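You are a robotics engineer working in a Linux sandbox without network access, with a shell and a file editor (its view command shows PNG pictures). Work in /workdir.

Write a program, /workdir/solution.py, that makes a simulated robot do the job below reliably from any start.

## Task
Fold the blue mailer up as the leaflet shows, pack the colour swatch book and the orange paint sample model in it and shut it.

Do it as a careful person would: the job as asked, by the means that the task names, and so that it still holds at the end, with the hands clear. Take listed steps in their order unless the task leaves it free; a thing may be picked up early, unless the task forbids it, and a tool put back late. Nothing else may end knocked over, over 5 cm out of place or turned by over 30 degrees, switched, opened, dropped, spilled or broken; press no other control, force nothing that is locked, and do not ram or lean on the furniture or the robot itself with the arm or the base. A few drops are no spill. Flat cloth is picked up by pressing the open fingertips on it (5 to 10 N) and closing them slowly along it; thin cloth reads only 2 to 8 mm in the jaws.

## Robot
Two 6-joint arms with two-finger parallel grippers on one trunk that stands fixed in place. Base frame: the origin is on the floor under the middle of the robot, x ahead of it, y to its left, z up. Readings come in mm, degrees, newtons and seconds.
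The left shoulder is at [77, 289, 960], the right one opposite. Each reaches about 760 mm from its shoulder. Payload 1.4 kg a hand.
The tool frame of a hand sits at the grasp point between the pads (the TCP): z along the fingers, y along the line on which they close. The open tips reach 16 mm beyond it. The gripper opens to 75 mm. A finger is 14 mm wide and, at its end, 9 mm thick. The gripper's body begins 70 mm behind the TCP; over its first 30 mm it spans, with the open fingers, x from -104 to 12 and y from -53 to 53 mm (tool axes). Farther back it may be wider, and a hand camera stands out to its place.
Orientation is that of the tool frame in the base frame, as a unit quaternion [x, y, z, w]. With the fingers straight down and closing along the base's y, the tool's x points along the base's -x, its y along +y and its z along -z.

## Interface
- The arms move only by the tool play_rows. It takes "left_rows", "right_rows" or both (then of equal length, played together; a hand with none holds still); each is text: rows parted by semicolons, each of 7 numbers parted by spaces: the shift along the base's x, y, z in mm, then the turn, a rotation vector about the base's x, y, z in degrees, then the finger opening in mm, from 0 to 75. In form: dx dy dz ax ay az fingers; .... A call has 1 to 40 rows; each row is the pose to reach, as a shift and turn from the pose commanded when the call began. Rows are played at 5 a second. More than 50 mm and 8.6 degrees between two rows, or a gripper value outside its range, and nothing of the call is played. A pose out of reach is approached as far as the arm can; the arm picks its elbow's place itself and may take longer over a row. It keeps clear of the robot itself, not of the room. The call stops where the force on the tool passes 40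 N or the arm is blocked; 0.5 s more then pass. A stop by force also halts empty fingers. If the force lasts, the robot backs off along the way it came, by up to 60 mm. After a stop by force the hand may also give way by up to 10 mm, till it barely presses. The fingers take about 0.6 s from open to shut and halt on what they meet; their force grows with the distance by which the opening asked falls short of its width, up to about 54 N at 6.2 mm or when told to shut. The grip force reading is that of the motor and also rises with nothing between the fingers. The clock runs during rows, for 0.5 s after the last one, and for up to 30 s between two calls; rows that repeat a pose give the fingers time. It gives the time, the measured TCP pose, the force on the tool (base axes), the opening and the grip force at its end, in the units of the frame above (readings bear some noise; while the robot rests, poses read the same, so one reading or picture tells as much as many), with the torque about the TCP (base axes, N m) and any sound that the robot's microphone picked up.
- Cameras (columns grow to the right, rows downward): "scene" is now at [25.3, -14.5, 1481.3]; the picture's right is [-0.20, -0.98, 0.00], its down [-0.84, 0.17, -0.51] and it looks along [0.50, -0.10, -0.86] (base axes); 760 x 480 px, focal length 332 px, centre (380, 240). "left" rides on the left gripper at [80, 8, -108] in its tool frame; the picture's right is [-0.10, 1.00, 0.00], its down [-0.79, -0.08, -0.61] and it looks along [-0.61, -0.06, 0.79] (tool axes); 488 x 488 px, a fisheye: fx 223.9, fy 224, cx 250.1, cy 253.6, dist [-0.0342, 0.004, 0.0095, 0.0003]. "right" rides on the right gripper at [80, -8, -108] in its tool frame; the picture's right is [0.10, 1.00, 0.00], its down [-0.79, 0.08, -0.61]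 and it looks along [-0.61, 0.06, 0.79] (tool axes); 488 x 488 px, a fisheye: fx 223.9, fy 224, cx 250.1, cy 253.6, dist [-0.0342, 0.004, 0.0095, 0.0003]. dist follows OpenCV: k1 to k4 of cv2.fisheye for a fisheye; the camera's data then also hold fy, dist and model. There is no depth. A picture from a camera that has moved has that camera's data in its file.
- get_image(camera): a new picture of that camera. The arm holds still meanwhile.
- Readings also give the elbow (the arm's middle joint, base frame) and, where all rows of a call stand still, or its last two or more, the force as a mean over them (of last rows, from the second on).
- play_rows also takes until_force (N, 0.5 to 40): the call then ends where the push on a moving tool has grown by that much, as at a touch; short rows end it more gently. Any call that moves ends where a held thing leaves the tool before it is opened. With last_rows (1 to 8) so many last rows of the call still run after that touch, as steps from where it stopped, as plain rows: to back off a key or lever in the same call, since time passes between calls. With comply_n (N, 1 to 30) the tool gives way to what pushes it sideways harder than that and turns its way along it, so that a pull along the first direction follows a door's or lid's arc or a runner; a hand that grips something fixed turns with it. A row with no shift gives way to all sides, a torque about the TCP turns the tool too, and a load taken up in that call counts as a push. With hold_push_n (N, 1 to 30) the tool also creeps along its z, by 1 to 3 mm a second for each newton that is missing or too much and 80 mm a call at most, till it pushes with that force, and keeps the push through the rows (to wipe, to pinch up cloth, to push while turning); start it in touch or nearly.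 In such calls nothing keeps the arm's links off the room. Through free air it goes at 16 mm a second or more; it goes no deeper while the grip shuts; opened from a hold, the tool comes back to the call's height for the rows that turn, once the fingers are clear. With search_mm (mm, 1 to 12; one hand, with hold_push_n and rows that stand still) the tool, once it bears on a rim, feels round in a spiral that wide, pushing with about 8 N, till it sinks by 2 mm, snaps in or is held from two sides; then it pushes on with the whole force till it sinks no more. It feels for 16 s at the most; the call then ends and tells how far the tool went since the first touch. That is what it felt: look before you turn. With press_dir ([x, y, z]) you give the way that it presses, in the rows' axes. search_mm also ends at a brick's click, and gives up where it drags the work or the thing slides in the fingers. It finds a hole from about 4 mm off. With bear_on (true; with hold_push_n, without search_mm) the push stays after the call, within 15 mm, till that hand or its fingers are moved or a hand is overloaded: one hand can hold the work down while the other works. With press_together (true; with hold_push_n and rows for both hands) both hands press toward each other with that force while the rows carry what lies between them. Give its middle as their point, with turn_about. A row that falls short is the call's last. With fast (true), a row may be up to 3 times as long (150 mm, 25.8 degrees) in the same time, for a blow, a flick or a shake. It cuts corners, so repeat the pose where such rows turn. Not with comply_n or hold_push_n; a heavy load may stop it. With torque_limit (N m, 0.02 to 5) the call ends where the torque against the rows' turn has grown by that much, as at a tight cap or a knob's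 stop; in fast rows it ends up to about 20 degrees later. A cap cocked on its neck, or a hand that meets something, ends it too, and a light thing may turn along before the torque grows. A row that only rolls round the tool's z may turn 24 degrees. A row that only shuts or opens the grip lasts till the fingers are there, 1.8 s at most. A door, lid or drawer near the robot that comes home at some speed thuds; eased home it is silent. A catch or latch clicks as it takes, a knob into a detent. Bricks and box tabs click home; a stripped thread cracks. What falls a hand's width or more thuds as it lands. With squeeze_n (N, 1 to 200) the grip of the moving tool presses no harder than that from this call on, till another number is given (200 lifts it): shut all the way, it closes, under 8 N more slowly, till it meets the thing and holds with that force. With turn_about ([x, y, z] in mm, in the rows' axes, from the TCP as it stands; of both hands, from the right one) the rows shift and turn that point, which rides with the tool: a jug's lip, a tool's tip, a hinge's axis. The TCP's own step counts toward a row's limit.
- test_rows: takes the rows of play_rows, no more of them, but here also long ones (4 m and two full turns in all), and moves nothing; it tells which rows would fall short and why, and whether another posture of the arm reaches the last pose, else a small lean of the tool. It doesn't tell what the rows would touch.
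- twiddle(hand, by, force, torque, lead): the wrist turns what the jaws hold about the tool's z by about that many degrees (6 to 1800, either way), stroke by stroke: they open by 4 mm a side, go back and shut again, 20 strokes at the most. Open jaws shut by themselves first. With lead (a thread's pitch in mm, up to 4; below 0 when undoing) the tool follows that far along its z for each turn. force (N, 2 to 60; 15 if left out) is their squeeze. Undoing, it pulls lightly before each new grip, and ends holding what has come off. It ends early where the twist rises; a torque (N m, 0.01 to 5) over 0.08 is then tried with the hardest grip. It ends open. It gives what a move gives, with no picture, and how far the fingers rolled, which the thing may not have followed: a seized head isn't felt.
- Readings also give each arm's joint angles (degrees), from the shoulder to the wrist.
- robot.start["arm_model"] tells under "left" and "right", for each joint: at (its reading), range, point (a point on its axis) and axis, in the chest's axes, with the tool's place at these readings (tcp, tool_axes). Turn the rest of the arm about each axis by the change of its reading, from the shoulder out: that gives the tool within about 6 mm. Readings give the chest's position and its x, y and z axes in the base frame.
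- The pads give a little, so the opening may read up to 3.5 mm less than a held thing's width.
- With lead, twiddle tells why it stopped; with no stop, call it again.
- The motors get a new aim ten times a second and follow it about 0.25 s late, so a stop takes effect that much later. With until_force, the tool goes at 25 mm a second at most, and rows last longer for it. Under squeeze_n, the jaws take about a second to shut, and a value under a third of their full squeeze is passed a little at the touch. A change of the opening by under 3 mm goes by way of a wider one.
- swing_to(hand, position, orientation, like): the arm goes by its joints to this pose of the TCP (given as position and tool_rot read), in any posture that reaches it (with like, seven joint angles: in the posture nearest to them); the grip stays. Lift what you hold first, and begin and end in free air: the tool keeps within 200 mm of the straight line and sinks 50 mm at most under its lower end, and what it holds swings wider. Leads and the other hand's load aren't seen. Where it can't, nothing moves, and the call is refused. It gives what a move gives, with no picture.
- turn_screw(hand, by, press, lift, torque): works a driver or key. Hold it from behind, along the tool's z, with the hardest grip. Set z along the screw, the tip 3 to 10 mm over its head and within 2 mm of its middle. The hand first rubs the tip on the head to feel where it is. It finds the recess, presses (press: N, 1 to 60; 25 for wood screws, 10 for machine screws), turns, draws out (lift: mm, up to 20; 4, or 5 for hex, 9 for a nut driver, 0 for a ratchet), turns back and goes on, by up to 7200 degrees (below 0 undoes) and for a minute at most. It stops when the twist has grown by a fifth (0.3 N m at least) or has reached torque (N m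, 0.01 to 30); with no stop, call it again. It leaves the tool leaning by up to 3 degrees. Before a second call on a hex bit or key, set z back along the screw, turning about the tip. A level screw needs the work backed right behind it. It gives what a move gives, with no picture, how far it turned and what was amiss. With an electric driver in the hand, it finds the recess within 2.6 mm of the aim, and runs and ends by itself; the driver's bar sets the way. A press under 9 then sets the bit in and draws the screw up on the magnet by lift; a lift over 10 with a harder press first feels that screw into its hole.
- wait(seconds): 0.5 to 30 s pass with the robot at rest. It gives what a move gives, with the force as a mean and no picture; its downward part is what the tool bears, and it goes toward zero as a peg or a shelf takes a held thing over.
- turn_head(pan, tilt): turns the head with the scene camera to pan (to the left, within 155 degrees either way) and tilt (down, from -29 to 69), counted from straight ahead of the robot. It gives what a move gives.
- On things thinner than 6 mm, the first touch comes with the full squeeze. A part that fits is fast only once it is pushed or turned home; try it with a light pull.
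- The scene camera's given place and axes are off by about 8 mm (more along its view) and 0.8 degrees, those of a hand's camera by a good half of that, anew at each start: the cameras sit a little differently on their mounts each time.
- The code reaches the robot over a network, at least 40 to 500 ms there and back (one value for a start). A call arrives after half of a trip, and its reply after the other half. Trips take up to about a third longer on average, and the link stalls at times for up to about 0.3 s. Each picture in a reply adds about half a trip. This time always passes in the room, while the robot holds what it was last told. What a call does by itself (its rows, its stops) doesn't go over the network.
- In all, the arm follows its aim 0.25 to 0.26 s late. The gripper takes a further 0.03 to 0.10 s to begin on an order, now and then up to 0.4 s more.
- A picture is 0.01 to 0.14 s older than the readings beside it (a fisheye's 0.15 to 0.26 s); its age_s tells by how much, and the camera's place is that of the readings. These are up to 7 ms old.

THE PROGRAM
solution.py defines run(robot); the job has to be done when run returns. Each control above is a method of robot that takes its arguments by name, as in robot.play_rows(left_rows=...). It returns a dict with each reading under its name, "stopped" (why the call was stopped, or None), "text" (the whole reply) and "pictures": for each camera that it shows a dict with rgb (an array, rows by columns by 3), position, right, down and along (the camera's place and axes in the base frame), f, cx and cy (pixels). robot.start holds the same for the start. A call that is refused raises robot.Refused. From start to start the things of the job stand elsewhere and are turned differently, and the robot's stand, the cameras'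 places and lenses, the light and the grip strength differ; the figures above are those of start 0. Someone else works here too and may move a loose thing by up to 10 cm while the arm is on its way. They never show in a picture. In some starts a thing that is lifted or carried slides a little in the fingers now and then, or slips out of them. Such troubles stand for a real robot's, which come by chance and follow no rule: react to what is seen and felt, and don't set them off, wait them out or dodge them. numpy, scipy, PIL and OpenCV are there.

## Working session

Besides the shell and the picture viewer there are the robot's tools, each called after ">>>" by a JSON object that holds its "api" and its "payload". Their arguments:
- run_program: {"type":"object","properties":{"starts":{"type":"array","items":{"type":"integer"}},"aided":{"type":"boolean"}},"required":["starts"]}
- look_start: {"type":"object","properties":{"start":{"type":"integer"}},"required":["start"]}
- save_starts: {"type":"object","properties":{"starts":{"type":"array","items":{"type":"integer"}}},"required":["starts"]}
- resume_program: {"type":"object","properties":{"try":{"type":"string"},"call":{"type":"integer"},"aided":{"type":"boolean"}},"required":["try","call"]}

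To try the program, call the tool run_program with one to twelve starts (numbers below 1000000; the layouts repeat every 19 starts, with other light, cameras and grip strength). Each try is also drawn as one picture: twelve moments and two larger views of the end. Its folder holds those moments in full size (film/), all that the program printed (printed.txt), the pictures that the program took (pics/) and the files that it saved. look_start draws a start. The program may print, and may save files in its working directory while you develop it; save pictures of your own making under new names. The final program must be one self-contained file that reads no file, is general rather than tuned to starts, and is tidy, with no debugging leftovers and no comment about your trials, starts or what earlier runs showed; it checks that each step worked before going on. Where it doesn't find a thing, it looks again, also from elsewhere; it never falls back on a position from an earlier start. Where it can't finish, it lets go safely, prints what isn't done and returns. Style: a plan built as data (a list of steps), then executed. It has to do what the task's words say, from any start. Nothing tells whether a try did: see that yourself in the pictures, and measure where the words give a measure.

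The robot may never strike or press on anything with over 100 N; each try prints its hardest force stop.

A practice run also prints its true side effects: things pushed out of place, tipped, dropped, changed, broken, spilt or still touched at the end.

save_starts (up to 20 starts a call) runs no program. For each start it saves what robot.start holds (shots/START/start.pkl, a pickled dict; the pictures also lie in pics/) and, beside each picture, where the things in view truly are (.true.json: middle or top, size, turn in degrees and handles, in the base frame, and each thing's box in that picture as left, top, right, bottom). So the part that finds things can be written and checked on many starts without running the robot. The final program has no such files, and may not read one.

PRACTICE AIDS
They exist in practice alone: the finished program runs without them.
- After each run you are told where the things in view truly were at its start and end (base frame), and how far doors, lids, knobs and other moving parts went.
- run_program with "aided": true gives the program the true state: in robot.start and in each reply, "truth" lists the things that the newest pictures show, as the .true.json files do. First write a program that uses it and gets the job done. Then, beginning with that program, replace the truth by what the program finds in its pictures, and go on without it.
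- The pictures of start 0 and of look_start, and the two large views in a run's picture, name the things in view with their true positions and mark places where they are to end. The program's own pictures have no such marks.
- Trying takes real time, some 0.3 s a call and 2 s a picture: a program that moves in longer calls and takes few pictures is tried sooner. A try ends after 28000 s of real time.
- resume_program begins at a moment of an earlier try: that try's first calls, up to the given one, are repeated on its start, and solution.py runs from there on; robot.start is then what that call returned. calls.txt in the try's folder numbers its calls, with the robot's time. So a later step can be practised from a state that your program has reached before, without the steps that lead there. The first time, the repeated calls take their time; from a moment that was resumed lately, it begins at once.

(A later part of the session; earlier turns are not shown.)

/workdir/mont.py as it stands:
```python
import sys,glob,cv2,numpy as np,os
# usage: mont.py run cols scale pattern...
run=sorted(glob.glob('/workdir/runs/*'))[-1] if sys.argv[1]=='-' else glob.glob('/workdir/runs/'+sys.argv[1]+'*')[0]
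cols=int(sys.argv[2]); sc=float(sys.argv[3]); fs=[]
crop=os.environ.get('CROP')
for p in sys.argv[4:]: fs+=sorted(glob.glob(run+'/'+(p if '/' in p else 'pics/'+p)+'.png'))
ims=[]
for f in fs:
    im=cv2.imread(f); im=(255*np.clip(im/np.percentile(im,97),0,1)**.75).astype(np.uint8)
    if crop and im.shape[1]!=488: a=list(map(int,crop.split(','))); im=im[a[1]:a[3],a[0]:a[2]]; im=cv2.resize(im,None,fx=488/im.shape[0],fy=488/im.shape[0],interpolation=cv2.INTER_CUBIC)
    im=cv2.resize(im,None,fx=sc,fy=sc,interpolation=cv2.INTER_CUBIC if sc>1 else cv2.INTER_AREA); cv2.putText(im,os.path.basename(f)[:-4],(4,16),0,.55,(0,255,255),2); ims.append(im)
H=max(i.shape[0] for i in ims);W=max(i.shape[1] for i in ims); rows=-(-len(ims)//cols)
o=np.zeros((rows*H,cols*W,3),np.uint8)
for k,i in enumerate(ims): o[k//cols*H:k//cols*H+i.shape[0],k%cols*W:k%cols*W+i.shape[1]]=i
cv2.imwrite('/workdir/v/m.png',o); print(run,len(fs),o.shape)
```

>>> {"api": "run_program", "payload": {"starts": [61,19,25,37], "aided": true}}

```text
start 61: the program ran to its end; ended at 327 s after 194 calls; force stops 1, the hardest at 40 N; side effects: none; picture: runs/027_start61/film.png
truly, at the start (base frame, mm): blue mailer middle [452.0, 178.0, 741.0], turned -66.0 degrees; colour swatch book middle [567.0, -295.0, 752.0], turned -179.0 degrees; blue mailer inside top [456.0, 180.0, 743.0], turned -66.0 degrees; orange paint sample model middle [562.0, -219.0, 753.0], turned -174.0 degrees; blue mailer left inner wall middle [376.0, 348.0, 741.0], turned to -0.0 degrees (shut 90.0, open 0.0); blue mailer left wall top middle [390.0, 318.0, 741.0], turned to -0.0 degrees (shut 90.0, open 0.0); blue mailer left outer wall middle [404.0, 287.0, 741.0], turned to -0.0 degrees (shut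 90.0, open 0.0); blue mailer left back ear middle [482.0, 309.0, 741.0], turned to 0.0 degrees (shut 90.0, open 0.0); blue mailer left front ear middle [335.0, 243.0, 741.0], turned to -0.0 degrees (shut 90.0, open 0.0); blue mailer left lid wing middle [560.0, 335.0, 741.0], turned to 0.0 degrees (shut 90.0, open 0.0); white sample tray middle [565.0, -259.0, 745.0], turned -177.0 degrees; blue mailer back wall middle [527.0, 211.0, 741.0], turned to -0.0 degrees (shut 90.0, open 0.0); blue mailer front wall middle [377.0, 145.0, 741.0], turned to 0.0 degrees (shut 90.0, open 0.0); blue mailer lid middle [600.0, 244.0, 741.0], turned to -0.0 degrees (shut 90.0, open 0.0)
truly, at the end (base frame, mm): blue mailer middle [468.0, 105.0, 741.0], turned -96.0 degrees; colour swatch book middle [567.0, -295.0, 752.0], turned -179.0 degrees; blue mailer inside top [472.0, 104.0, 743.0], turned -96.0 degrees; orange paint sample model middle [562.0, -219.0, 753.0], turned -174.0 degrees; blue mailer left front ear middle [424.0, 217.0, 770.0], turned to 0.1 degrees (shut 90.0, open 0.0); blue mailer left inner wall middle [486.0, 290.0, 742.0], turned to -0.0 degrees (shut 90.0, open 0.0); blue mailer left wall top middle [483.0, 257.0, 742.0], turned to -0.0 degrees (shut 90.0, open 0.0); blue mailer left outer wall middle [480.0, 223.0, 742.0], turned to 0.4 degrees (shut 90.0, open 0.0); blue mailer front wall middle [414.0, 110.0, 772.0], turned to 84.0 degrees (shut 90.0, open 0.0); white sample tray middle [565.0, -259.0, 745.0], turned -177.0 degrees; blue mailer left back ear middle [544.0, 205.0, 767.0], turned to 0.1 degrees (shut 90.0, open 0.0); blue mailer left lid wing middle [583.0, 193.0, 839.0], turned to -1.2 degrees (shut 90.0, open 0.0); blue mailer lid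 middle [573.0, 94.0, 839.0], turned to 0.3 degrees (shut 90.0, open 0.0); blue mailer back wall middle [534.0, 98.0, 768.0], turned to 61.1 degrees (shut 90.0, open 0.0); blue mailer right wall top middle [455.0, -24.0, 791.0], turned to 37.6 degrees (shut 90.0, open 0.0); blue mailer right front ear middle [427.0, 20.0, 773.0], turned to 80.8 degrees (shut 90.0, open 0.0)
truly, parts that move: blue mailer left inner wall turns from 90 (shut) to 0 (open) degrees: -0 at the start, -0 to -0 on the way, -0 at the end; blue mailer left wall top turns from 90 (shut) to 0 (open) degrees: -0 at the start, -0 to -0 on the way, -0 at the end; blue mailer left outer wall turns from 90 (shut) to 0 (open) degrees: -0 at the start, -0 to 2.6 on the way, 0.4 at the end; blue mailer left back ear turns from 90 (shut) to 0 (open) degrees: 0 at the start, 0 to 1.6 on the way, 0.1 at the end; blue mailer left front ear turns from 90 (shut) to 0 (open) degrees: -0 at the start, -12.1 to 0.1 on the way, 0.1 at the end; blue mailer left lid wing turns from 90 (shut) to 0 (open) degrees: 0 at the start, -1.6 to 1.4 on the way, -1.2 at the end; blue mailer back wall turns from 90 (shut) to 0 (open) degrees: -0 at the start, -0.3 to 119.6 on the way, 61.1 at the end; blue mailer front wall turns from 90 (shut) to 0 (open) degrees: 0 at the start, 0 to 142.3 on the way, 84 at the end

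start 19: the program ran to its end; ended at 434 s after 240 calls; force stops 0; side effects: sample box front is still touched; picture: runs/027_start19/film.png
truly, at the start (base frame, mm): blue mailer middle [473.0, 72.0, 741.0], turned -33.0 degrees; colour swatch book middle [445.0, -289.0, 752.0], turned 86.0 degrees; blue mailer inside top [475.0, 75.0, 743.0], turned -33.0 degrees; orange paint sample model middle [521.0, -292.0, 753.0], turned 91.0 degrees; blue mailer left front ear middle [339.0, 63.0, 741.0], turned to -0.0 degrees (shut 90.0, open 0.0); blue mailer left outer wall middle [373.0, 137.0, 741.0], turned to -0.0 degrees (shut 90.0, open 0.0); blue mailer left wall top middle [345.0, 155.0, 741.0], turned to -0.0 degrees (shut 90.0, open 0.0); blue mailer left inner wall middle [317.0, 173.0, 741.0], turned to -0.0 degrees (shut 90.0, open 0.0); blue mailer front wall middle [428.0, 4.0, 741.0], turned to 0.0 degrees (shut 90.0, open 0.0); blue mailer left back ear middle [427.0, 198.0, 741.0], turned to 0.0 degrees (shut 90.0, open 0.0); blue mailer back wall middle [518.0, 141.0, 741.0], turned to -0.0 degrees (shut 90.0, open 0.0); blue mailer left lid wing middle [478.0, 262.0, 741.0], turned to 0.0 degrees (shut 90.0, open 0.0); blue mailer right front ear middle [519.0, -54.0, 741.0], turned to -0.0 degrees (shut 90.0, open 0.0); blue mailer right outer wall middle [573.0, 7.0, 741.0], turned to -0.0 degrees (shut 90.0, open 0.0); blue mailer lid middle [561.0, 208.0, 741.0], turned to -0.0 degrees (shut 90.0, open 0.0); blue mailer right back ear middle [607.0, 81.0, 741.0], turned to 0.0 degrees (shut 90.0, open 0.0)
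truly, at the end (base frame, mm): blue mailer middle [435.0, 84.0, 742.0], turned -85.0 degrees; colour swatch book middle [445.0, -289.0, 752.0], turned 86.0 degrees; blue mailer inside top [439.0, 84.0, 743.0], turned -85.0 degrees; orange paint sample model middle [521.0, -292.0, 753.0], turned 91.0 degrees; blue mailer left front ear middle [372.0, 186.0, 770.0], turned to -1.1 degrees (shut 90.0, open 0.0); blue mailer front wall middle [382.0, 79.0, 772.0], turned to 87.0 degrees (shut 90.0, open 0.0); blue mailer right inner wall middle [447.0, -55.0, 791.0], turned to 61.4 degrees (shut 90.0, open 0.0); blue mailer left outer wall middle [425.0, 202.0, 742.0], turned to 0.7 degrees (shut 90.0, open 0.0); blue mailer right front ear middle [412.0, -8.0, 772.0], turned to 78.0 degrees (shut 90.0, open 0.0); blue mailer right back ear middle [488.0, -3.0, 777.0], turned to 73.6 degrees (shut 90.0, open 0.0); blue mailer left wall top middle [422.0, 236.0, 742.0], turned to -0.1 degrees (shut 90.0, open 0.0); blue mailer right outer wall middle [445.0, -34.0, 750.0], turned to 15.9 degrees (shut 90.0, open 0.0); blue mailer right lid wing middle [543.0, -6.0, 842.0], turned to 1.2 degrees (shut 90.0, open 0.0); blue mailer right wall top middle [448.0, -65.0, 761.0], turned to 37.0 degrees (shut 90.0, open 0.0); blue mailer left back ear middle [490.0, 197.0, 767.0], turned to -1.2 degrees (shut 90.0, open 0.0); blue mailer back wall middle [500.0, 90.0, 769.0], turned to 63.8 degrees (shut 90.0, open 0.0)
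truly, parts that move: blue mailer left front ear turns from 90 (shut) to 0 (open) degrees: -0 at the start, -5.9 to 0.1 on the way, -1.1 at the end; blue mailer left outer wall turns from 90 (shut) to 0 (open) degrees: -0 at the start, -0 to 2.6 on the way, 0.7 at the end; blue mailer left wall top turns from 90 (shut) to 0 (open) degrees: -0 at the start, -0.1 to -0 on the way, -0.1 at the end; blue mailer left inner wall turns from 90 (shut) to 0 (open) degrees: -0 at the start, -0 to -0 on the way, -0 at the end; blue mailer front wall turns from 90 (shut) to 0 (open) degrees: 0 at the start, 0 to 139 on the way, 87 at the end; blue mailer left back ear turns from 90 (shut) to 0 (open) degrees: 0 at the start, -1.8 to 1.2 on the way, -1.2 at the end; blue mailer back wall turns from 90 (shut) to 0 (open) degrees: -0 at the start, -0.2 to 120.8 on the way, 63.8 at the end; blue mailer left lid wing turns from 90 (shut) to 0 (open) degrees: 0 at the start, 0 to 1.1 on the way, 0.9 at the end

start 25: the program ran to its end; ended at 382 s after 221 calls; force stops 1, the hardest at 47 N; side effects: none; picture: runs/027_start25/film.png
truly, at the start (base frame, mm): blue mailer middle [481.0, 114.0, 741.0], turned -77.0 degrees; colour swatch book middle [475.0, -227.0, 752.0], turned -91.0 degrees; blue mailer inside top [485.0, 115.0, 743.0], turned -77.0 degrees; orange paint sample model middle [399.0, -228.0, 753.0], turned -86.0 degrees; blue mailer left inner wall middle [438.0, 295.0, 741.0], turned to -0.0 degrees (shut 90.0, open 0.0); blue mailer left wall top middle [446.0, 263.0, 741.0], turned to -0.0 degrees (shut 90.0, open 0.0); blue mailer left outer wall middle [454.0, 230.0, 741.0], turned to -0.0 degrees (shut 90.0, open 0.0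); blue mailer left front ear middle [378.0, 200.0, 741.0], turned to -0.0 degrees (shut 90.0, open 0.0); blue mailer left back ear middle [535.0, 237.0, 741.0], turned to 0.0 degrees (shut 90.0, open 0.0); white sample tray middle [439.0, -228.0, 745.0], turned -89.0 degrees; blue mailer left lid wing middle [616.0, 248.0, 741.0], turned to 0.0 degrees (shut 90.0, open 0.0)
truly, at the end (base frame, mm): blue mailer middle [456.0, 99.0, 741.0], turned -99.0 degrees; colour swatch book middle [475.0, -227.0, 752.0], turned -91.0 degrees; blue mailer inside top [460.0, 98.0, 743.0], turned -99.0 degrees; orange paint sample model middle [399.0, -228.0, 753.0], turned -86.0 degrees; blue mailer left front ear middle [416.0, 214.0, 770.0], turned to -1.3 degrees (shut 90.0, open 0.0); white sample tray middle [439.0, -228.0, 745.0], turned -89.0 degrees; blue mailer left inner wall middle [484.0, 282.0, 743.0], turned to 0.5 degrees (shut 90.0, open 0.0); blue mailer left wall top middle [479.0, 250.0, 742.0], turned to 0.7 degrees (shut 90.0, open 0.0); blue mailer left outer wall middle [474.0, 216.0, 742.0], turned to 0.6 degrees (shut 90.0, open 0.0); blue mailer front wall middle [400.0, 107.0, 771.0], turned to 78.9 degrees (shut 90.0, open 0.0); blue mailer left back ear middle [538.0, 195.0, 767.0], turned to -1.1 degrees (shut 90.0, open 0.0); blue mailer left lid wing middle [577.0, 181.0, 838.0], turned to -1.0 degrees (shut 90.0, open 0.0); blue mailer lid middle [562.0, 82.0, 838.0], turned to -0.2 degrees (shut 90.0, open 0.0); blue mailer back wall middle [522.0, 88.0, 768.0], turned to 60.2 degrees (shut 90.0, open 0.0); blue mailer right inner wall middle [436.0, -37.0, 792.0], turned to 64.1 degrees (shut 90.0, open 0.0); blue mailer right wall top middle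 [434.0, -48.0, 763.0], turned to 34.4 degrees (shut 90.0, open 0.0)
truly, parts that move: blue mailer left inner wall turns from 90 (shut) to 0 (open) degrees: -0 at the start, -0 to 0.5 on the way, 0.5 at the end; blue mailer left wall top turns from 90 (shut) to 0 (open) degrees: -0 at the start, -0.1 to 0.7 on the way, 0.7 at the end; blue mailer left outer wall turns from 90 (shut) to 0 (open) degrees: -0 at the start, -0 to 3.1 on the way, 0.6 at the end; blue mailer left front ear turns from 90 (shut) to 0 (open) degrees: -0 at the start, -6.7 to -0 on the way, -1.3 at the end; blue mailer left back ear turns from 90 (shut) to 0 (open) degrees: 0 at the start, -1.3 to 1 on the way, -1.1 at the end; blue mailer left lid wing turns from 90 (shut) to 0 (open) degrees: 0 at the start, -1.2 to 0.8 on the way, -1 at the end; blue mailer front wall turns from 90 (shut) to 0 (open) degrees: 0 at the start, 0 to 139.5 on the way, 78.9 at the end; blue mailer back wall turns from 90 (shut) to 0 (open) degrees: -0 at the start, -0.1 to 117.1 on the way, 60.2 at the end

start 37: the program ran to its end; ended at 353 s after 209 calls; force stops 0; side effects: none; picture: runs/027_start37/film.png
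truly, at the start (base frame, mm): blue mailer middle [461.0, 132.0, 741.0], turned -63.0 degrees; colour swatch book middle [522.0, -256.0, 752.0], turned -155.0 degrees; blue mailer inside top [465.0, 134.0, 743.0], turned -63.0 degrees; orange paint sample model middle [487.0, -188.0, 753.0], turned -150.0 degrees; blue mailer left front ear middle [340.0, 191.0, 741.0], turned to -0.0 degrees (shut 90.0, open 0.0); blue mailer front wall middle [388.0, 95.0, 741.0], turned to 0.0 degrees (shut 90.0, open 0.0); blue mailer left outer wall middle [406.0, 238.0, 741.0], turned to -0.0 degrees (shut 90.0, open 0.0); blue mailer left wall top middle [391.0, 268.0, 741.0], turned to -0.0 degrees (shut 90.0, open 0.0); blue mailer left inner wall middle [376.0, 297.0, 741.0], turned to -0.0 degrees (shut 90.0, open 0.0); blue mailer left back ear middle [483.0, 264.0, 741.0], turned to 0.0 degrees (shut 90.0, open 0.0); blue mailer back wall middle [534.0, 170.0, 741.0], turned to -0.0 degrees (shut 90.0, open 0.0); blue mailer right front ear middle [439.0, 0.0, 741.0], turned to -0.0 degrees (shut 90.0, open 0.0); blue mailer right outer wall middle [516.0, 26.0, 741.0], turned to -0.0 degrees (shut 90.0, open 0.0); blue mailer left lid wing middle [560.0, 295.0, 741.0], turned to 0.0 degrees (shut 90.0, open 0.0); blue mailer right back ear middle [582.0, 73.0, 741.0], turned to 0.0 degrees (shut 90.0, open 0.0); blue mailer right wall top middle [531.0, -4.0, 741.0], turned to -0.0 degrees (shut 90.0, open 0.0)
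truly, at the end (base frame, mm): blue mailer middle [491.0, 101.0, 741.0], turned -93.0 degrees; colour swatch book middle [522.0, -256.0, 752.0], turned -155.0 degrees; blue mailer inside top [495.0, 101.0, 743.0], turned -93.0 degrees; orange paint sample model middle [487.0, -188.0, 753.0], turned -150.0 degrees; blue mailer left front ear middle [435.0, 211.0, 769.0], turned to -1.1 degrees (shut 90.0, open 0.0); blue mailer left inner wall middle [499.0, 287.0, 743.0], turned to 0.7 degrees (shut 90.0, open 0.0); blue mailer left wall top middle [498.0, 254.0, 742.0], turned to 0.9 degrees (shut 90.0, open 0.0); white sample tray middle [505.0, -224.0, 745.0], turned -153.0 degrees; blue mailer left outer wall middle [496.0, 220.0, 742.0], turned to 0.6 degrees (shut 90.0, open 0.0); blue mailer front wall middle [431.0, 104.0, 770.0], turned to 73.4 degrees (shut 90.0, open 0.0); blue mailer left back ear middle [562.0, 205.0, 766.0], turned to -1.1 degrees (shut 90.0, open 0.0); blue mailer left lid wing middle [602.0, 195.0, 838.0], turned to 0.5 degrees (shut 90.0, open 0.0); blue mailer lid middle [598.0, 96.0, 838.0], turned to 0.0 degrees (shut 90.0, open 0.0); blue mailer back wall middle [557.0, 98.0, 768.0], turned to 59.9 degrees (shut 90.0, open 0.0); blue mailer right front ear middle [448.0, 14.0, 776.0], turned to 79.1 degrees (shut 90.0, open 0.0); blue mailer tuck flap middle [636.0, 94.0, 904.0], turned to 0.0 degrees (shut 90.0, open 0.0)
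truly, parts that move: blue mailer left front ear turns from 90 (shut) to 0 (open) degrees: -0 at the start, -5.2 to 0.1 on the way, -1.1 at the end; blue mailer front wall turns from 90 (shut) to 0 (open) degrees: 0 at the start, 0 to 138.1 on the way, 73.4 at the end; blue mailer left outer wall turns from 90 (shut) to 0 (open) degrees: -0 at the start, -0 to 2.8 on the way, 0.6 at the end; blue mailer left wall top turns from 90 (shut) to 0 (open) degrees: -0 at the start, -0 to 0.9 on the way, 0.9 at the end; blue mailer left inner wall turns from 90 (shut) to 0 (open) degrees: -0 at the start, -0 to 0.7 on the way, 0.7 at the end; blue mailer left back ear turns from 90 (shut) to 0 (open) degrees: 0 at the start, -1.3 to 0.9 on the way, -1.1 at the end; blue mailer back wall turns from 90 (shut) to 0 (open) degrees: -0 at the start, -0.2 to 117.2 on the way, 59.9 at the end; blue mailer right front ear turns from 90 (shut) to 0 (open) degrees: -0 at the start, -4.5 to 134.3 on the way, 79.1 at the end
```

```bash
cd /workdir; ./lg 4
```

```text
/workdir/runs/027_start19
4 look right 1.00 [ 4.2 -3.1 -2.6]
7 look left 0.98 [-3.5 14.7 -6. ]
11 touch [2.6 2.4] l[-57 -79 1] F[1 -0 9] op75 err[0 0 y0] | 
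15 pressed l[-59 -86 -1] F[1 1 18] op75 err[0 0 y0] | 
16 lift l[-60 -67 15] F[-1 -2 16] op54 err[-1 -1 y0] | 
24 touch [2.6 2.6] l[-58 -79 1] F[-0 1 9] op75 err[0 0 y0] | 
28 pressed l[-57 -85 -2] F[1 1 19] op75 err[0 0 y0] | 
29 lift l[-58 -69 16] F[-0 -2 19] op58 err[-0 -1 y0] | F=40
33 look left 0.97 [5.6 2. 1.4]
37 scoop 19 l[-52 -91 19] F[-1 -5 6] op40 err[0 0 y-1] | F=18
38 pinch l[-56 -70 30] F[1 -1 1] op4 err[-1 19 y-2] z1 t1 | F=35
39 station [471.9 70.9 -32.4] 31 from [471.9 70.9 -32.4] err[-2 13 y-1] | F=78
42 over l[-50 -13 29] F[-2 -1 3] op2 err[8 -15 y-1] z5 t5 | F=139 B=5 lfe=-6 rfe=-6
44 == front err[2 -13 y-1] z3 t1 | F=81 B=-0 lfe=-1 rfe=-1
44 station [ 425. 75. -110.] 17 from [482.7 76.9 -32.4] err[2 -13 y-1] z3 t1 | 
49 look left 0.89 [11.8 0.5 -1. ]
50 pinch l[-56 -55 28] F[-0 0 0] op2 err[-0 1 y0] | 
52 look right 0.93 [-2. -1. 3.4]
55 lifted r[48 233 7] F[2 -3 1] op0 err[6 -0 y-0] z87 t1 | F=48
57 on finger r[51 230 7] F[1 -2 2] op0 err[-0 -0 y1] z9 t9 | F=81
60 press l[-24 -29 -0] F[-2 -4 16] op0 err[-12 -3 y12] | F=58
64 back 45 r[49 198 93] F[-2 3 -1] op0 err[-12 -3 y12] | 
69 back 88 r[48 71 163] F[-2 2 0] op0 err[-12 -3 y12] | 
72 back 110 r[48 4 155] F[-1 1 0] op0 err[-12 -3 y12] | 
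75 back 132 r[47 -51 128] F[0 0 -0] op0 err[-12 -3 y12] | 
76 back held r[47 -51 128] F[-0 0 0] op0 err[-12 -3 y12] | 
82 == back err[-0 -0 y-0] | F=66
86 pinch l[-55 -63 22] F[-0 -1 0] op2 err[0 0 y1] | 
86 station [ 425. 75. -110.] 17 from [422.9 76.2 -97.9] err[0 0 y1] | 
92 lifted r[47 231 9] F[3 -5 2] op0 err[2 -3 y0] z94 t3 | F=50
94 on finger r[48 227 9] F[2 -1 0] op0 err[-3 -1 y0] z9 t9 | F=79
97 press l[-27 -31 -2] F[-0 -3 17] op0 err[-4 7 y0] z6 t6 | F=53 B=4 lid=3
101 back 45 r[50 205 94] F[-1 3 -0] op0 err[-5 7 y1] z15 t17 | F=64 B=12 lid=8 lo=3
106 back 88 r[48 70 160] F[1 -1 -0] op0 err[-5 7 y1] z16 t17 | B=68 rw=6
109 back 110 r[48 9 157] F[-1 3 -0] op0 err[-5 7 y1] z16 t17 | B=95 rw=2
112 back 132 r[47 -34 130] F[3 8 2] op0 err[0 -2 y-7] z9 t10 | F=56 B=120 lid=-4 fl=-46
113 back held r[47 -37 128] F[2 8 2] op0 err[2 -2 y-8] z9 t9 | fl=-49
119 == back err[0 0 y0] | F=66 B=66 lid=1 fl=-24
122 pinch l[-56 -60 26] F[-0 0 0] op2 err[-0 4 y1] z2 t1 | 
122 station [425. 75. -90.] 19 from [ 424. 69.3 -114.5] err[-0 4 y1] z2 t1 | 
138 ear held r[65 -18 24] F[1 0 0] op0 err[0 0 y0] | F=88 rfe=135
143 == right front ear err[-0 0 y0] | rfe=80
158 ear held r[61 31 31] F[1 -1 0] op0 err[-0 0 y1] | B=61 rbe=126
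163 == right back ear err[-0 0 y0] | rbe=74
165 look right 0.92 [ 0.4 -1.2 3.4]
172 side 65 r[134 -9 89] F[0 3 0] op0 err[-1 2 y-0] z1 t1 | F=67 ro=52 rt=24 ri=9
175 side 90 r[95 -12 100] F[2 -3 1] op0 err[0 1 y-0] | F=87 rfe=88 rbe=84 ro=80 rt=19 ri=6
182 look right 0.74 [ 3.5 -2.5 -1.4]
182 roll 90 r[70 -12 66] F[-1 0 2] op56 err[0 -0 y-0] | rbe=94 ro=90 rt=67 ri=29
186 roll 135 r[72 -7 36] F[1 0 3] op43 err[0 -0 y-0] | rbe=89 ro=88 rt=71 ri=65
188 roll 160 r[79 -8 26] F[3 -1 4] op23 err[-0 -0 y-0] | rt=63 ri=100
190 roll 178 r[84 -8 23] F[-0 -0 6] op11 err[-0 -0 y-0] | ri=115
191 squeeze r[86 -7 23] F[0 -2 -0] op8 err[-0 -0 y1] | ri=119
192 let go r[85 -12 85] F[1 -3 -0] op30 err[-0 -0 y1] | rfe=84 rbe=74 ro=52 rt=40 ri=66
194 look right 0.76 [-4.7 1.8 0. ]
197 press 5 r[82 -3 72] F[-0 -1 8] op0 err[0 0 y0] | ro=48 ri=78
198 press 16 r[74 -5 66] F[-1 -1 17] op0 err[0 0 y0] | rbe=84 ro=57 rt=31 ri=84
201 == right side err[0 0 y0] | rbe=74 ro=51 rt=37 ri=65
210 side 65 r[133 -11 88] F[1 1 -1] op0 err[-0 2 y-1] | F=66 rfe=80
213 side 90 r[92 -8 106] F[1 -2 0] op0 err[1 1 y-0] | F=86 rfe=83
220 look right 0.80 [ 5.2 -2.5 -2. ]
220 roll 90 r[76 -12 66] F[2 -0 2] op57 err[0 0 y0] | ro=48 rt=43 ri=71
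224 roll 135 r[105 -10 21] F[5 -6 16] op43 err[-1 -0 y0] | B=83 rfe=76 ro=-0 rt=65 ri=85
226 roll 160 r[68 -7 21] F[-1 2 -0] op22 err[-0 -0 y-0] | B=64 rfe=105 ro=16 rt=40 ri=65
228 roll 178 r[86 -11 18] F[-0 2 -0] op9 err[-1 0 y-0] | rfe=86
229 squeeze r[85 -11 18] F[-3 1 0] op2 err[-1 0 y-0] | rfe=91
230 let go r[86 -11 86] F[0 0 -0] op30 err[-1 0 y-0] | rfe=81 rt=37 ri=61
232 look right 0.84 [-4.3 0. -1.1]
235 press 5 r[88 -12 56] F[0 -1 4] op0 err[-0 0 y0] | 
236 press 16 r[89 -14 51] F[-0 1 12] op0 err[-0 0 y0] | 
239 == right side err[0 0 y0] | rfe=78
FAILED Trouble('gave up right side') ['whole:22']
239 END err[0 0 y0] | F=87 B=64 fl=-24 rfe=78 rbe=74 ro=16 rt=37 ri=61
t 432.3
/workdir/runs/027_start25
4 look right 0.99 [-1.2 3. -2.3]
7 look left 0.98 [-8.1 0.1 -1.4]
11 touch [1.5 1.2] l[-56 -81 1] F[-1 -1 9] op75 err[0 0 y0] | 
15 pressed l[-58 -90 -2] F[2 4 18] op75 err[0 0 y0] | 
16 lift l[-62 -78 17] F[-2 -5 16] op55 err[-1 -3 y1] | F=9
25 pressed l[-58 -89 -3] F[1 3 21] op75 err[0 0 y-0] | 
26 STOP stopped in row 14 (left hand): the held thing left the tool; the commanded 
27 lift l[-62 -78 15] F[-1 -4 20] op54 err[-0 -1 y1] | F=22
31 look left 0.95 [-4.3 1.1 -0. ]
35 STOP stopped in row 2 (left hand): the force on the tool passed its limit at 47 
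TROUBLE front stopped in row 2 (left hand): the force on the tool passed i ['fold_front:201', 'take:120']
40 AFTER err[0 0 y0] | F=21
41 == front err[0 0 y0] | 
47 scoop 24 l[-56 -94 18] F[-3 -21 20] op40 err[-0 0 y-0] | 
48 pinch l[-55 -69 30] F[-0 -1 -0] op3 err[5 10 y-1] z2 t2 | F=42
49 station [470. 105. -40.] 19 from [480. 113.9 -75.6] err[6 10 y-1] z2 t1 | F=78
52 over l[-56 -16 27] F[-2 -1 3] op3 err[9 1 y-1] z3 t3 | F=140 B=3 lfe=-7 rfe=-7
54 == front err[9 -1 y-1] z2 t1 | F=80 B=0 lfe=-1 rfe=-1
54 station [ 440. 90. -120.] 17 from [478.2 108.5 -40.5] err[9 -1 y-1] z2 t1 | 
60 look left 0.84 [ 2.3 3.5 -1.3]
61 pinch l[-61 -55 26] F[-1 -0 1] op2 err[-0 2 y-0] | 
63 look right 0.91 [3.7 2.2 3.8]
66 lifted r[47 232 9] F[1 0 1] op0 err[6 -0 y-1] z90 t1 | F=49
68 on finger r[47 229 9] F[0 1 1] op0 err[1 -1 y0] z12 t12 | F=82
71 press l[-33 -26 3] F[1 -3 20] op0 err[-1 -1 y1] z7 t7 | F=68 B=4 lo=3
75 back 45 r[51 202 92] F[0 2 -2] op0 err[-1 -2 y1] z11 t12 | F=72 B=19 lid=10
80 back 88 r[47 73 163] F[-2 3 -1] op0 err[-1 -1 y1] z11 t12 | B=70
83 back 110 r[48 5 156] F[-4 3 0] op0 err[-0 -1 y1] z10 t10 | B=98
86 back 132 r[48 -32 136] F[3 5 4] op0 err[1 -3 y-1] z7 t7 | F=66 B=116 lid=6
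87 back held r[48 -33 136] F[3 5 3] op0 err[1 -3 y-1] z7 t7 | lfe=-4
92 look right 0.88 [-3.4 -1.8 -0.3]
93 == back err[-0 -0 y0] | B=64 lid=1 lfe=-2
96 pinch l[-57 -62 24] F[0 -1 0] op2 err[0 0 y0] | 
96 station [ 455. 105. -100.] 20 from [ 437. 75.2 -123.3] err[0 0 y0] | 
112 ear held r[66 -18 23] F[2 -0 1] op0 err[-1 0 y0] | F=89 rfe=132
117 == right front ear err[-0 0 y-1] | rfe=78
132 ear held r[62 33 30] F[2 -1 1] op0 err[-0 0 y-1] | B=60 rbe=131
137 == right back ear err[-0 -0 y-0] | rbe=77
146 side 65 r[134 -10 88] F[3 -0 -0] op0 err[-1 -1 y-0] | F=68 ro=52 rt=22 ri=11
149 side 90 r[92 -12 101] F[4 -2 -0] op0 err[1 -1 y-0] | F=89 rfe=89 rbe=85 ro=82 rt=16 ri=7
156 look right 0.72 [ 3.7 0.4 -3.2]
156 roll 90 r[72 -8 63] F[3 -1 2] op56 err[-0 0 y-0] | rbe=94 ro=90 rt=68 ri=30
160 roll 135 r[72 -8 37] F[-0 -1 1] op43 err[0 -0 y-0] | rbe=90 ro=88 ri=64
162 STOP stopped in row 1 (right hand): the held thing left the tool; the commanded 
163 STOP stopped in row 1 (right hand): the held thing left the tool; the commanded 
164 roll 160 r[79 -8 26] F[-1 0 3] op22 err[-0 -0 y-0] | rt=60 ri=103
166 STOP stopped in row 1 (right hand): the held thing left the tool; the commanded 
167 STOP stopped in row 1 (right hand): the held thing left the tool; the commanded 
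168 roll 178 r[84 -8 23] F[-1 -0 5] op10 err[-2 -1 y-0] | rt=55 ri=122
169 squeeze r[86 -7 23] F[-0 -1 1] op8 err[0 -1 y-0] | ro=90
170 let go r[88 -11 82] F[2 -2 -0] op30 err[3 -1 y-0] z2 t1 | rfe=85 rbe=77 ro=52 rt=39 ri=71
172 look right 0.78 [-3.2 -0.4 -0.4]
175 press 5 r[85 -5 68] F[1 -1 7] op0 err[-0 1 y-0] | ri=77
176 press 16 r[85 -6 65] F[4 -2 16] op0 err[-0 1 y-0] | rt=34 ri=82
178 look right 0.75 [ 1.3 1.7 -2.2]
179 == right side err[0 0 y0] z2 t1 | ri=71
181 look right 0.85 [-1.2 -0.2 3.8]
188 side 65 r[134 -10 89] F[-0 -1 -1] op0 err[4 -3 y-1] z3 t1 | F=70 rfe=78 ro=41 rt=39
191 side 90 r[93 -11 99] F[2 -1 -0] op0 err[2 -2 y-1] z4 t3 | F=85
198 look right 0.70 [ 2.9 -1.9 -4.3]
198 roll 90 r[75 -9 65] F[3 -1 2] op57 err[-0 -0 y-0] z3 t2 | rfe=81 ro=44 ri=76
202 roll 135 r[91 -10 18] F[7 -3 2] op43 err[-6 -0 y1] z2 t1 | F=88 B=75 ro=1 rt=61 ri=101
204 roll 160 r[65 -9 22] F[-1 0 -1] op22 err[-1 -0 y-0] z2 t1 | B=63 rfe=110 ro=18 rt=39 ri=71
206 roll 178 r[87 -11 18] F[-0 -0 0] op8 err[-2 -0 y0] z2 t1 | rfe=83
207 squeeze r[85 -11 18] F[1 0 1] op2 err[-1 1 y0] z2 t1 | rfe=90
208 let go r[88 -10 85] F[1 -1 -1] op30 err[-1 1 y0] z2 t1 | rfe=78 rt=34 ri=64
TROUBLE right side right hand out of reach, approached as far as the arm can: r ['fold_side:294', 'go:121']
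219 AFTER err[-0 1 y-0] | F=79 B=60 rfe=78 rbe=75 ro=17 rt=34 ri=64
220 == right side err[-0 1 y-0] | 
FAILED Trouble('gave up right side') ['whole:22']
220 END err[-0 1 y-0] | F=79 B=60 rfe=78 rbe=75 ro=17 rt=34 ri=64
t 380.9
/workdir/runs/027_start37
4 look right 0.99 [ 1. -4.6 -5.5]
7 look left 0.98 [ -5.9 6.4 -10.4]
11 touch [10.3 9. ] l[-58 -84 -7] F[-2 -1 3] op75 err[0 0 y0] | 
15 pressed l[-56 -89 -9] F[1 1 16] op75 err[0 0 y0] | 
16 lift l[-66 -71 4] F[-3 -3 14] op54 err[1 -1 y0] | 
18 look left 0.98 [-2.3 -2.1 4.4]
24 touch [3.9 3.7] l[-55 -82 -2] F[-1 -1 6] op75 err[0 0 y0] | 
28 pressed l[-53 -84 -4] F[2 2 17] op75 err[0 0 y0] | 
29 lift l[-63 -75 15] F[-2 -5 17] op56 err[0 -2 y0] | F=43
33 look left 0.94 [-1.7 5.1 0.2]
37 scoop 22 l[-53 -80 19] F[-0 -0 1] op39 err[-1 2 y-1] | F=20
38 pinch l[-56 -72 30] F[0 -0 1] op3 err[0 14 y-2] z1 t1 | F=39
39 station [470. 135. -20.] 23 from [468.9 128.8 -61.3] err[4 14 y0] | F=74
42 over l[-56 -18 26] F[-2 -0 2] op4 err[6 -13 y1] z2 t1 | F=138 lfe=-4 rfe=-4
44 == front err[2 -9 y-1] | F=81 lfe=-1 rfe=-1
44 station [ 455. 135. -120.] 17 from [474.5 139.5 -20.7] err[2 -9 y-1] | 
50 look left 0.96 [11.4 5.4 -2.1]
51 pinch l[-58 -55 27] F[-0 -0 2] op2 err[1 3 y0] | 
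53 look right 0.94 [1.8 4.8 5.9]
56 lifted r[48 231 9] F[1 0 1] op0 err[7 1 y0] z86 t1 | F=49
58 on finger r[48 225 9] F[1 -2 0] op0 err[1 -1 y0] z11 t12 | F=81
61 press l[-31 -26 0] F[2 -2 17] op0 err[-2 0 y2] z7 t7 | F=67
65 back 45 r[52 202 94] F[4 -3 -1] op0 err[-2 -1 y2] z12 t13 | F=72 B=16 lid=10 lo=3
70 back 88 r[47 71 162] F[-2 3 1] op0 err[-2 0 y2] z12 t13 | B=70
73 back 110 r[46 6 156] F[-2 2 -0] op0 err[-2 0 y2] z12 t13 | B=98
76 back 132 r[48 -33 138] F[4 5 2] op0 err[1 -5 y-2] z9 t9 | F=65 B=116 lid=4 lfe=-5
77 back held r[48 -35 135] F[3 5 3] op0 err[1 -6 y-2] z7 t8 | 
83 == back err[-0 -0 y0] | B=64 lid=1 lfe=-1
85 look left 0.85 [ 5.3 0.4 -1.5]
86 pinch l[-56 -61 26] F[-0 -0 0] op2 err[1 5 y0] z1 t1 | 
86 station [ 455. 105. -100.] 20 from [ 451.9 114.3 -123.1] err[1 5 y0] z1 t1 | 
102 ear held r[65 -18 24] F[1 -0 1] op0 err[-0 0 y1] | F=88 rfe=134
107 == right front ear err[0 0 y0] | rfe=79
122 ear held r[60 32 31] F[2 -1 1] op0 err[-1 0 y1] | B=60 rbe=130
127 == right back ear err[-0 0 y0] | rbe=76
136 side 65 r[137 -11 85] F[0 -0 -1] op0 err[-1 2 y0] | F=67
139 side 90 r[91 -10 105] F[3 -3 0] op0 err[0 0 y0] | F=88
146 look right 0.90 [ 1.5 -0.3 -6.7]
146 roll 90 r[73 -12 57] F[2 -1 0] op56 err[0 -0 y0] | 
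150 roll 135 r[73 -9 33] F[-4 3 -1] op43 err[0 -0 y0] | 
152 roll 160 r[80 -11 22] F[-1 0 -1] op22 err[0 -0 y0] | rfe=85
154 roll 178 r[89 -11 13] F[-2 0 1] op10 err[0 -0 y0] | rfe=82
155 squeeze r[86 -11 13] F[0 -1 0] op2 err[1 0 y0] | rfe=91
156 let go r[87 -11 88] F[1 -1 -2] op30 err[1 0 y0] | rfe=79
161 press 5 r[84 -9 50] F[-1 0 1] op0 err[0 0 y-0] | 
162 press 16 r[82 -14 42] F[-1 1 10] op0 err[0 0 y-0] | rfe=76
165 == right side err[0 -0 y0] | rfe=66
167 look right 0.91 [-1.2 3. 3.4]
174 side 65 r[135 -9 88] F[1 1 -0] op0 err[-0 1 y-0] | F=67 rfe=72 ro=56 rt=17 ri=7
177 side 90 r[93 -12 101] F[3 -1 -0] op0 err[0 -1 y-0] | F=88 rfe=89 rbe=86 ro=85 rt=14
184 look right 0.81 [ 1.4 -3. -4.4]
184 roll 90 r[68 -10 60] F[2 -1 2] op56 err[-0 0 y-0] | rbe=94 ro=90 rt=71 ri=30
188 roll 135 r[72 -8 36] F[0 0 3] op43 err[-0 0 y-0] | rbe=89 ri=66
190 STOP stopped in row 1 (right hand): the held thing left the tool; the commanded 
191 roll 160 r[79 -8 25] F[-2 2 2] op23 err[-0 -0 y-0] | rt=58 ri=104
193 STOP stopped in row 1 (right hand): the held thing left the tool; the commanded 
194 roll 178 r[85 -9 23] F[-3 1 3] op10 err[-1 -2 y-0] | rt=55 ri=122
195 squeeze r[86 -8 23] F[2 -2 1] op8 err[0 -1 y-0] | 
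196 let go r[88 -10 82] F[2 -1 -1] op30 err[3 -2 y-0] z2 t1 | rfe=84 rbe=77 ro=54 rt=39 ri=70
198 look right 0.70 [0.7 0.1 1. ]
TROUBLE right side right hand out of reach, approached as far as the arm can: r ['fold_side:294', 'go:121']
207 AFTER err[-0 0 y-0] | F=73 B=60 rfe=79 rbe=76 ro=50 rt=39 ri=69
208 == right side err[-0 0 y-0] | 
FAILED Trouble('gave up right side') ['whole:22']
208 END err[-0 0 y-0] | F=73 B=60 rfe=79 rbe=76 ro=50 rt=39 ri=69
t 351.5
/workdir/runs/027_start61
4 look right 0.97 [ 6.4 -1. -6.8]
11 touch [-0.1 -0.6] l[-53 -79 0] F[1 1 9] op75 err[-0 -0 y0] | 
15 pressed l[-54 -84 -1] F[1 4 19] op75 err[-0 -0 y0] | 
16 STOP stopped in row 5 (left hand): the force on the tool passed its limit at 40 
TROUBLE front stopped in row 5 (left hand): the force on the tool passed i ['fold_front:201', 'take:121']
21 AFTER err[-0 0 y0] | 
22 == front err[-0 0 y0] | 
28 touch [-0.3 -0.7] l[-55 -81 0] F[-0 1 10] op74 err[-0 -0 y0] | 
32 pressed l[-53 -84 -1] F[2 5 20] op74 err[-0 -1 y0] | 
33 lift l[-53 -73 21] F[-0 -3 20] op54 err[0 1 y0] | F=4
42 pressed l[-54 -83 -1] F[1 5 20] op74 err[0 0 y0] | 
43 STOP stopped in row 15 (left hand): the held thing left the tool; the commanded 
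44 lift l[-54 -73 20] F[1 -1 23] op54 err[-1 0 y0] | F=20
52 scoop 21 l[-53 -97 17] F[1 -20 21] op40 err[0 0 y-0] | 
53 pinch l[-58 -71 30] F[-0 0 1] op2 err[-2 11 y-1] | F=43
54 station [455. 180. -20.] 19 from [456.9 181. -66. ] err[5 21 y-2] | F=78
57 over l[-53 -15 28] F[-3 -1 5] op2 err[3 3 y2] | F=142 lfe=-12 rfe=-12
59 == front err[6 -3 y-2] z2 t1 | F=79 lfe=-1 rfe=-1
59 station [ 395. 180. -110.] 18 from [474.2 194. -22.8] err[6 -3 y-2] z2 t1 | 
65 pinch l[-59 -51 15] F[-0 -0 0] op2 err[3 0 y-2] | F=76
67 look right 0.93 [1.5 3.2 5.6]
70 lifted r[47 231 7] F[-3 3 -2] op0 err[2 -5 y-0] z91 t1 | F=49
72 on finger r[40 232 7] F[-1 1 -1] op0 err[0 -2 y1] z13 t13 | F=84
75 press l[-36 -13 6] F[3 -6 28] op0 err[-1 0 y1] z8 t6 | F=76 B=6 lid=4 lo=3
79 back 45 r[50 201 92] F[-1 2 -1] op0 err[-1 1 y1] z9 t7 | B=25 lid=11
84 back 88 r[47 72 164] F[1 2 -0] op0 err[2 -2 y-1] z6 t6 | F=73 B=75
87 back 110 r[48 5 157] F[-0 1 0] op0 err[3 -4 y-3] z4 t3 | F=68 B=101 lfe=-6
90 back 132 r[46 -40 138] F[5 2 5] op0 err[5 -8 y-6] | F=61 B=119 lid=7 lfe=-9
91 back held r[46 -41 138] F[3 3 4] op0 err[6 -8 y-7] | 
96 look right 0.93 [-2.6 -3.9 -3.1]
97 == back err[-0 -0 y0] | F=67 B=65 lid=1 lfe=-1
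99 look left 0.78 [ 1.5 -2.7 2.5]
100 pinch l[-62 -53 16] F[-0 0 1] op2 err[1 3 y-2] | 
100 station [425. 150. -90.] 17 from [ 414.2 163.9 -125.8] err[1 3 y-2] | 
104 look right 0.92 [4.2 4.1 1.5]
116 ear held r[66 -16 22] F[2 -1 1] op0 err[-1 1 y-0] | F=91 rfe=131
121 == right front ear err[-0 0 y0] | rfe=77
124 look right 0.93 [-3.1 0.2 1. ]
136 ear held r[62 31 30] F[2 -1 0] op0 err[0 -1 y-0] | B=62 rbe=129
141 == right back ear err[-0 0 y-0] | rbe=75
150 side 65 r[134 -11 89] F[2 -0 -1] op0 err[0 -3 y-0] | F=70 ro=53 rt=21 ri=10
153 side 90 r[93 -10 102] F[3 -1 -0] op0 err[0 1 y0] | F=92 rfe=89 rbe=85 ro=82 rt=15 ri=6
160 look right 0.73 [ 5. 4.1 -3.9]
160 roll 90 r[72 -7 65] F[3 -1 2] op56 err[-0 0 y-0] | rbe=93 ro=90 rt=67 ri=32
164 roll 135 r[71 -9 30] F[-5 2 2] op43 err[-0 0 y-0] | ri=73
166 roll 160 r[81 -10 26] F[-1 -0 3] op22 err[-0 -0 y-0] | rbe=90 rt=63 ri=100
168 STOP stopped in row 1 (right hand): the held thing left the tool; the commanded 
169 roll 178 r[86 -9 24] F[-1 -1 6] op11 err[-0 1 y0] | rt=53 ri=122
170 squeeze r[86 -9 25] F[-3 1 2] op8 err[-0 1 y0] | 
171 let go r[90 -12 83] F[-2 0 -1] op30 err[2 0 y0] | rbe=76 ro=55 rt=38 ri=71
173 look right 0.76 [-4.1 -2.4 -0.8]
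TROUBLE right side right hand out of reach, approached as far as the arm can: r ['fold_side:294', 'go:121']
182 AFTER err[-0 0 y-0] | F=84 B=61 rfe=81 rbe=74 ro=49 rt=38 ri=70
183 == right side err[-0 0 y-0] | 
186 pinch l[-41 -27 70] F[-2 -0 8] op0 err[22 19 y1] | F=88 rfe=85
TROUBLE right side the left hand missed the front panel ['fold_side:264', 'settle:182']
192 AFTER err[-0 0 y-0] | F=84 B=61 rfe=81 rbe=74 ro=49 rt=38 ri=69
193 == right side err[-0 0 y-0] | 
FAILED Trouble('gave up right side') ['whole:22']
193 END err[-0 0 y-0] | F=84 B=61 rfe=81 rbe=74 ro=49 rt=38 ri=69
t 325.7
14:41
```

```bash
cd /workdir; grep -il "click" runs/*/* 2>/dev/null | head; ls runs/020*; tail -22 runs/020*/log.txt | cut -c1-200; python3 - <<'E'
import pickle,glob,re
L=pickle.load(open(glob.glob('/workdir/runs/020*/log.pkl')[0],'rb'))
ks=set()
for i,e in enumerate(L):
    r=e[-1] if isinstance(e,(tuple,list)) else e
    if isinstance(r,dict):
        for k in r:
            if k not in ks: ks.add(k); print(i,k,str(r[k])[:60]) if i>0 else None
print(len(L))
E
```

```text
runs/003_start16/log.pkl
runs/004_start16/log.pkl
runs/005_start5/log.pkl
runs/006_start5/log.pkl
runs/008_start6/log.pkl
runs/009_start6/log.pkl
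runs/011_start6/log.pkl
runs/012_start27/log.pkl
runs/012_start43/log.pkl
runs/012_start6/log.pkl
calls.txt
film
film.png
log.pkl
log.txt
marks.pkl
pics
printed.txt
solution.py
54 under l tip -199 1 42 F -3 3 -1 op 0 box 1 -5 34 y0 t8 | F=83 lfe=89 lo=11 lt=6 li=5 
55 down r tip 53 -55 20 F 2 0 13 op 2 box -1 -1 1 y0 t0 | F=90 lfe=89 lo=18 lt=8 li=7 
 56  box [440.0, 60.0, 742.0] -90.0 0 | FW=90 LBE=1 LFE=89 LIW=7 LLW=1 LOW=18 LWT=8 RFE=-1
60 side60 l tip -144 -0 87 F -1 2 -1 op 0 box 0 0 1 y0 t0 | F=90 lfe=89 lo=52 lt=12 li=7 
64 side90 l tip -93 -1 107 F -0 3 1 op 0 box 0 0 1 y0 t0 | F=90 lfe=89 lo=82 lt=10 li=5 
 65  box [440.0, 60.0, 742.0] -90.0 0 | FW=90 LBE=1 LFE=89 LIW=5 LLW=1 LOW=82 LWT=10 RFE=-1
MARK up 65
69 roll45 l tip -52 1 96 F 1 3 3 op 34 box 0 0 -0 y0 t0 | F=90 lfe=90 lo=90 lt=37 li=14 
73 roll90 l tip -44 0 64 F -1 -1 1 op 47 box 0 0 -0 y0 t0 | F=90 lfe=89 lo=85 lt=83 li=11 
 75  box [440.0, 60.0, 741.0] -90.0 0 | FW=90 LBE=1 LFE=89 LIW=11 LLW=1 LOW=85 LWT=83 RFE=-1
78 roll125 l tip -48 1 42 F -0 0 2 op 42 box 0 0 -0 y0 t0 | F=90 lfe=89 lo=88 lt=98 li=27 
81 roll155 l tip -63 0 24 F 0 -2 3 op 26 box 0 0 -0 y0 t0 | F=90 lfe=89 lo=90 lt=99 li=60 
   (left the tool, row 0)
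   (left the tool, row 0)
85 roll175 l tip -76 -1 20 F 1 -1 2 op 12 box 0 0 1 y0 t0 | F=89 lfe=89 lo=90 lt=70 li=108 
 87  box [441.0, 63.0, 742.0] -90.0 0 | FW=89 LBE=1 LFE=90 LIW=108 LLW=1 LOW=90 LWT=70 RFE=-1
88 squeeze l tip -81 -1 20 F 1 -1 0 op 8 box -0 -1 1 y0 t0 | F=89 lfe=90 lo=90 lt=70 li=110 
MARK sq 88
89 let go l tip -85 -1 95 F -0 -0 -2 op 40 box -0 -1 1 y0 t0 | F=90 lfe=90 lo=90 lt=70 li=109 
90 R open r tip 14 -16 64 F 1 -1 -1 op 41 box -28 21 1 y0 t0 | F=85 lfe=90 lo=90 lt=70 li=109 
 92  box [462.0, 91.0, 742.0] -90.0 0 | FW=85 LBE=1 LFE=90 LIW=109 LLW=1 LOW=90 LWT=70 RFE=-1
MARK one 92
92
```

```bash
cd /workdir; python3 - <<'E'
import pickle,glob,re
L=pickle.load(open(glob.glob('/workdir/runs/003*/log.pkl')[0],'rb'))
s=str(L); print([s[m.start()-80:m.end()+60] for m in re.finditer('click',s)][:2])
E
python3 - <<'E'
import cv2,glob,numpy as np
# leaflet close-up
print(glob.glob('/workdir/v/*')[:40])
E
ls runs/027_start37/pics | tail -24 | grep png | tr '\n' ' '
```

```text
[]
['/workdir/v/m2.png', '/workdir/v/m0.png', '/workdir/v/leaf.png', '/workdir/v/top.png', '/workdir/v/m1.png', '/workdir/v/m3.png', '/workdir/v/m.png']
154_right.png 172_right.png 186_right.png 192_right.png 193_scene.png 195_right.png 213_right.png 229_right.png 233_scene.png 238_scene.png 239_scene.png 240_scene.png 
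```

View /workdir/v/leaf.png

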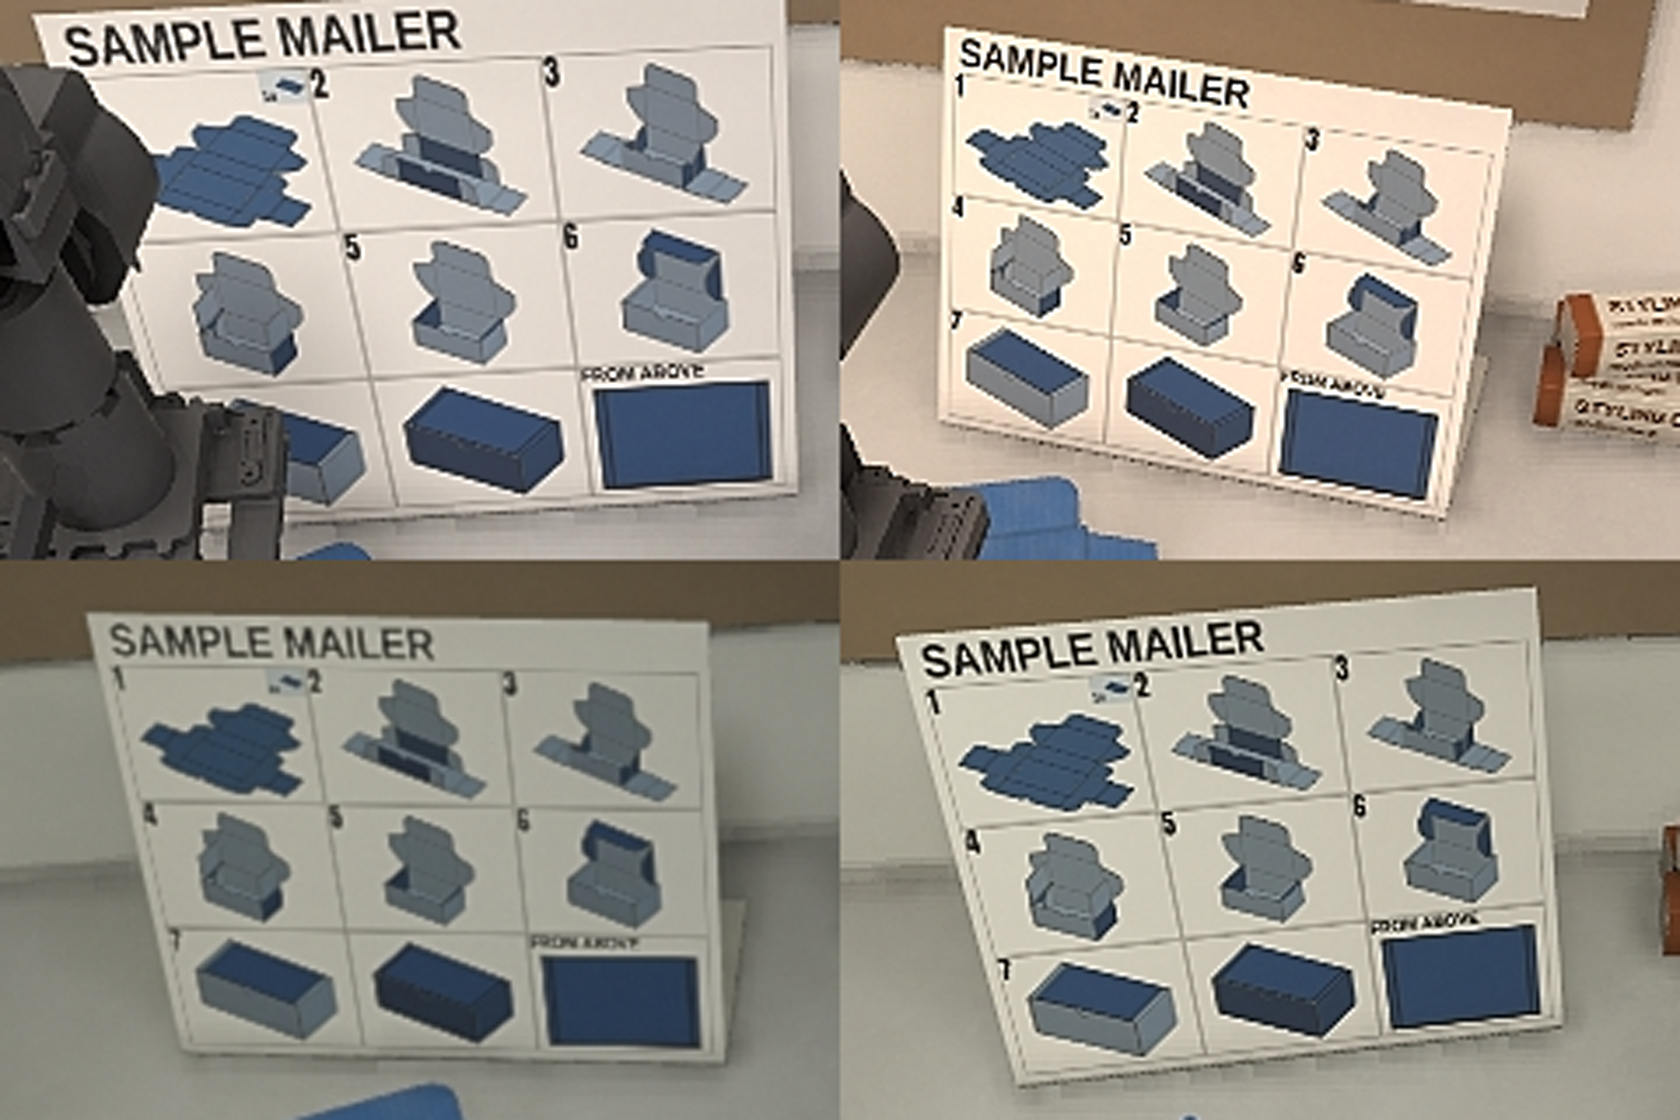

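```bash
cd /workdir; python3 mont.py 027_start37 3 .85 186_right 213_right 229_right; ls runs/020*/pics/*.png | tail -9 | xargs -n1 basename | tr '\n' ' '
```

```text
/workdir/runs/027_start37 3 (415, 1245, 3)
065_left.png 070_scene.png 080_scene.png 090_scene.png 091_left.png 103_scene.png 104_left.png 108_scene.png 109_left.png 
```

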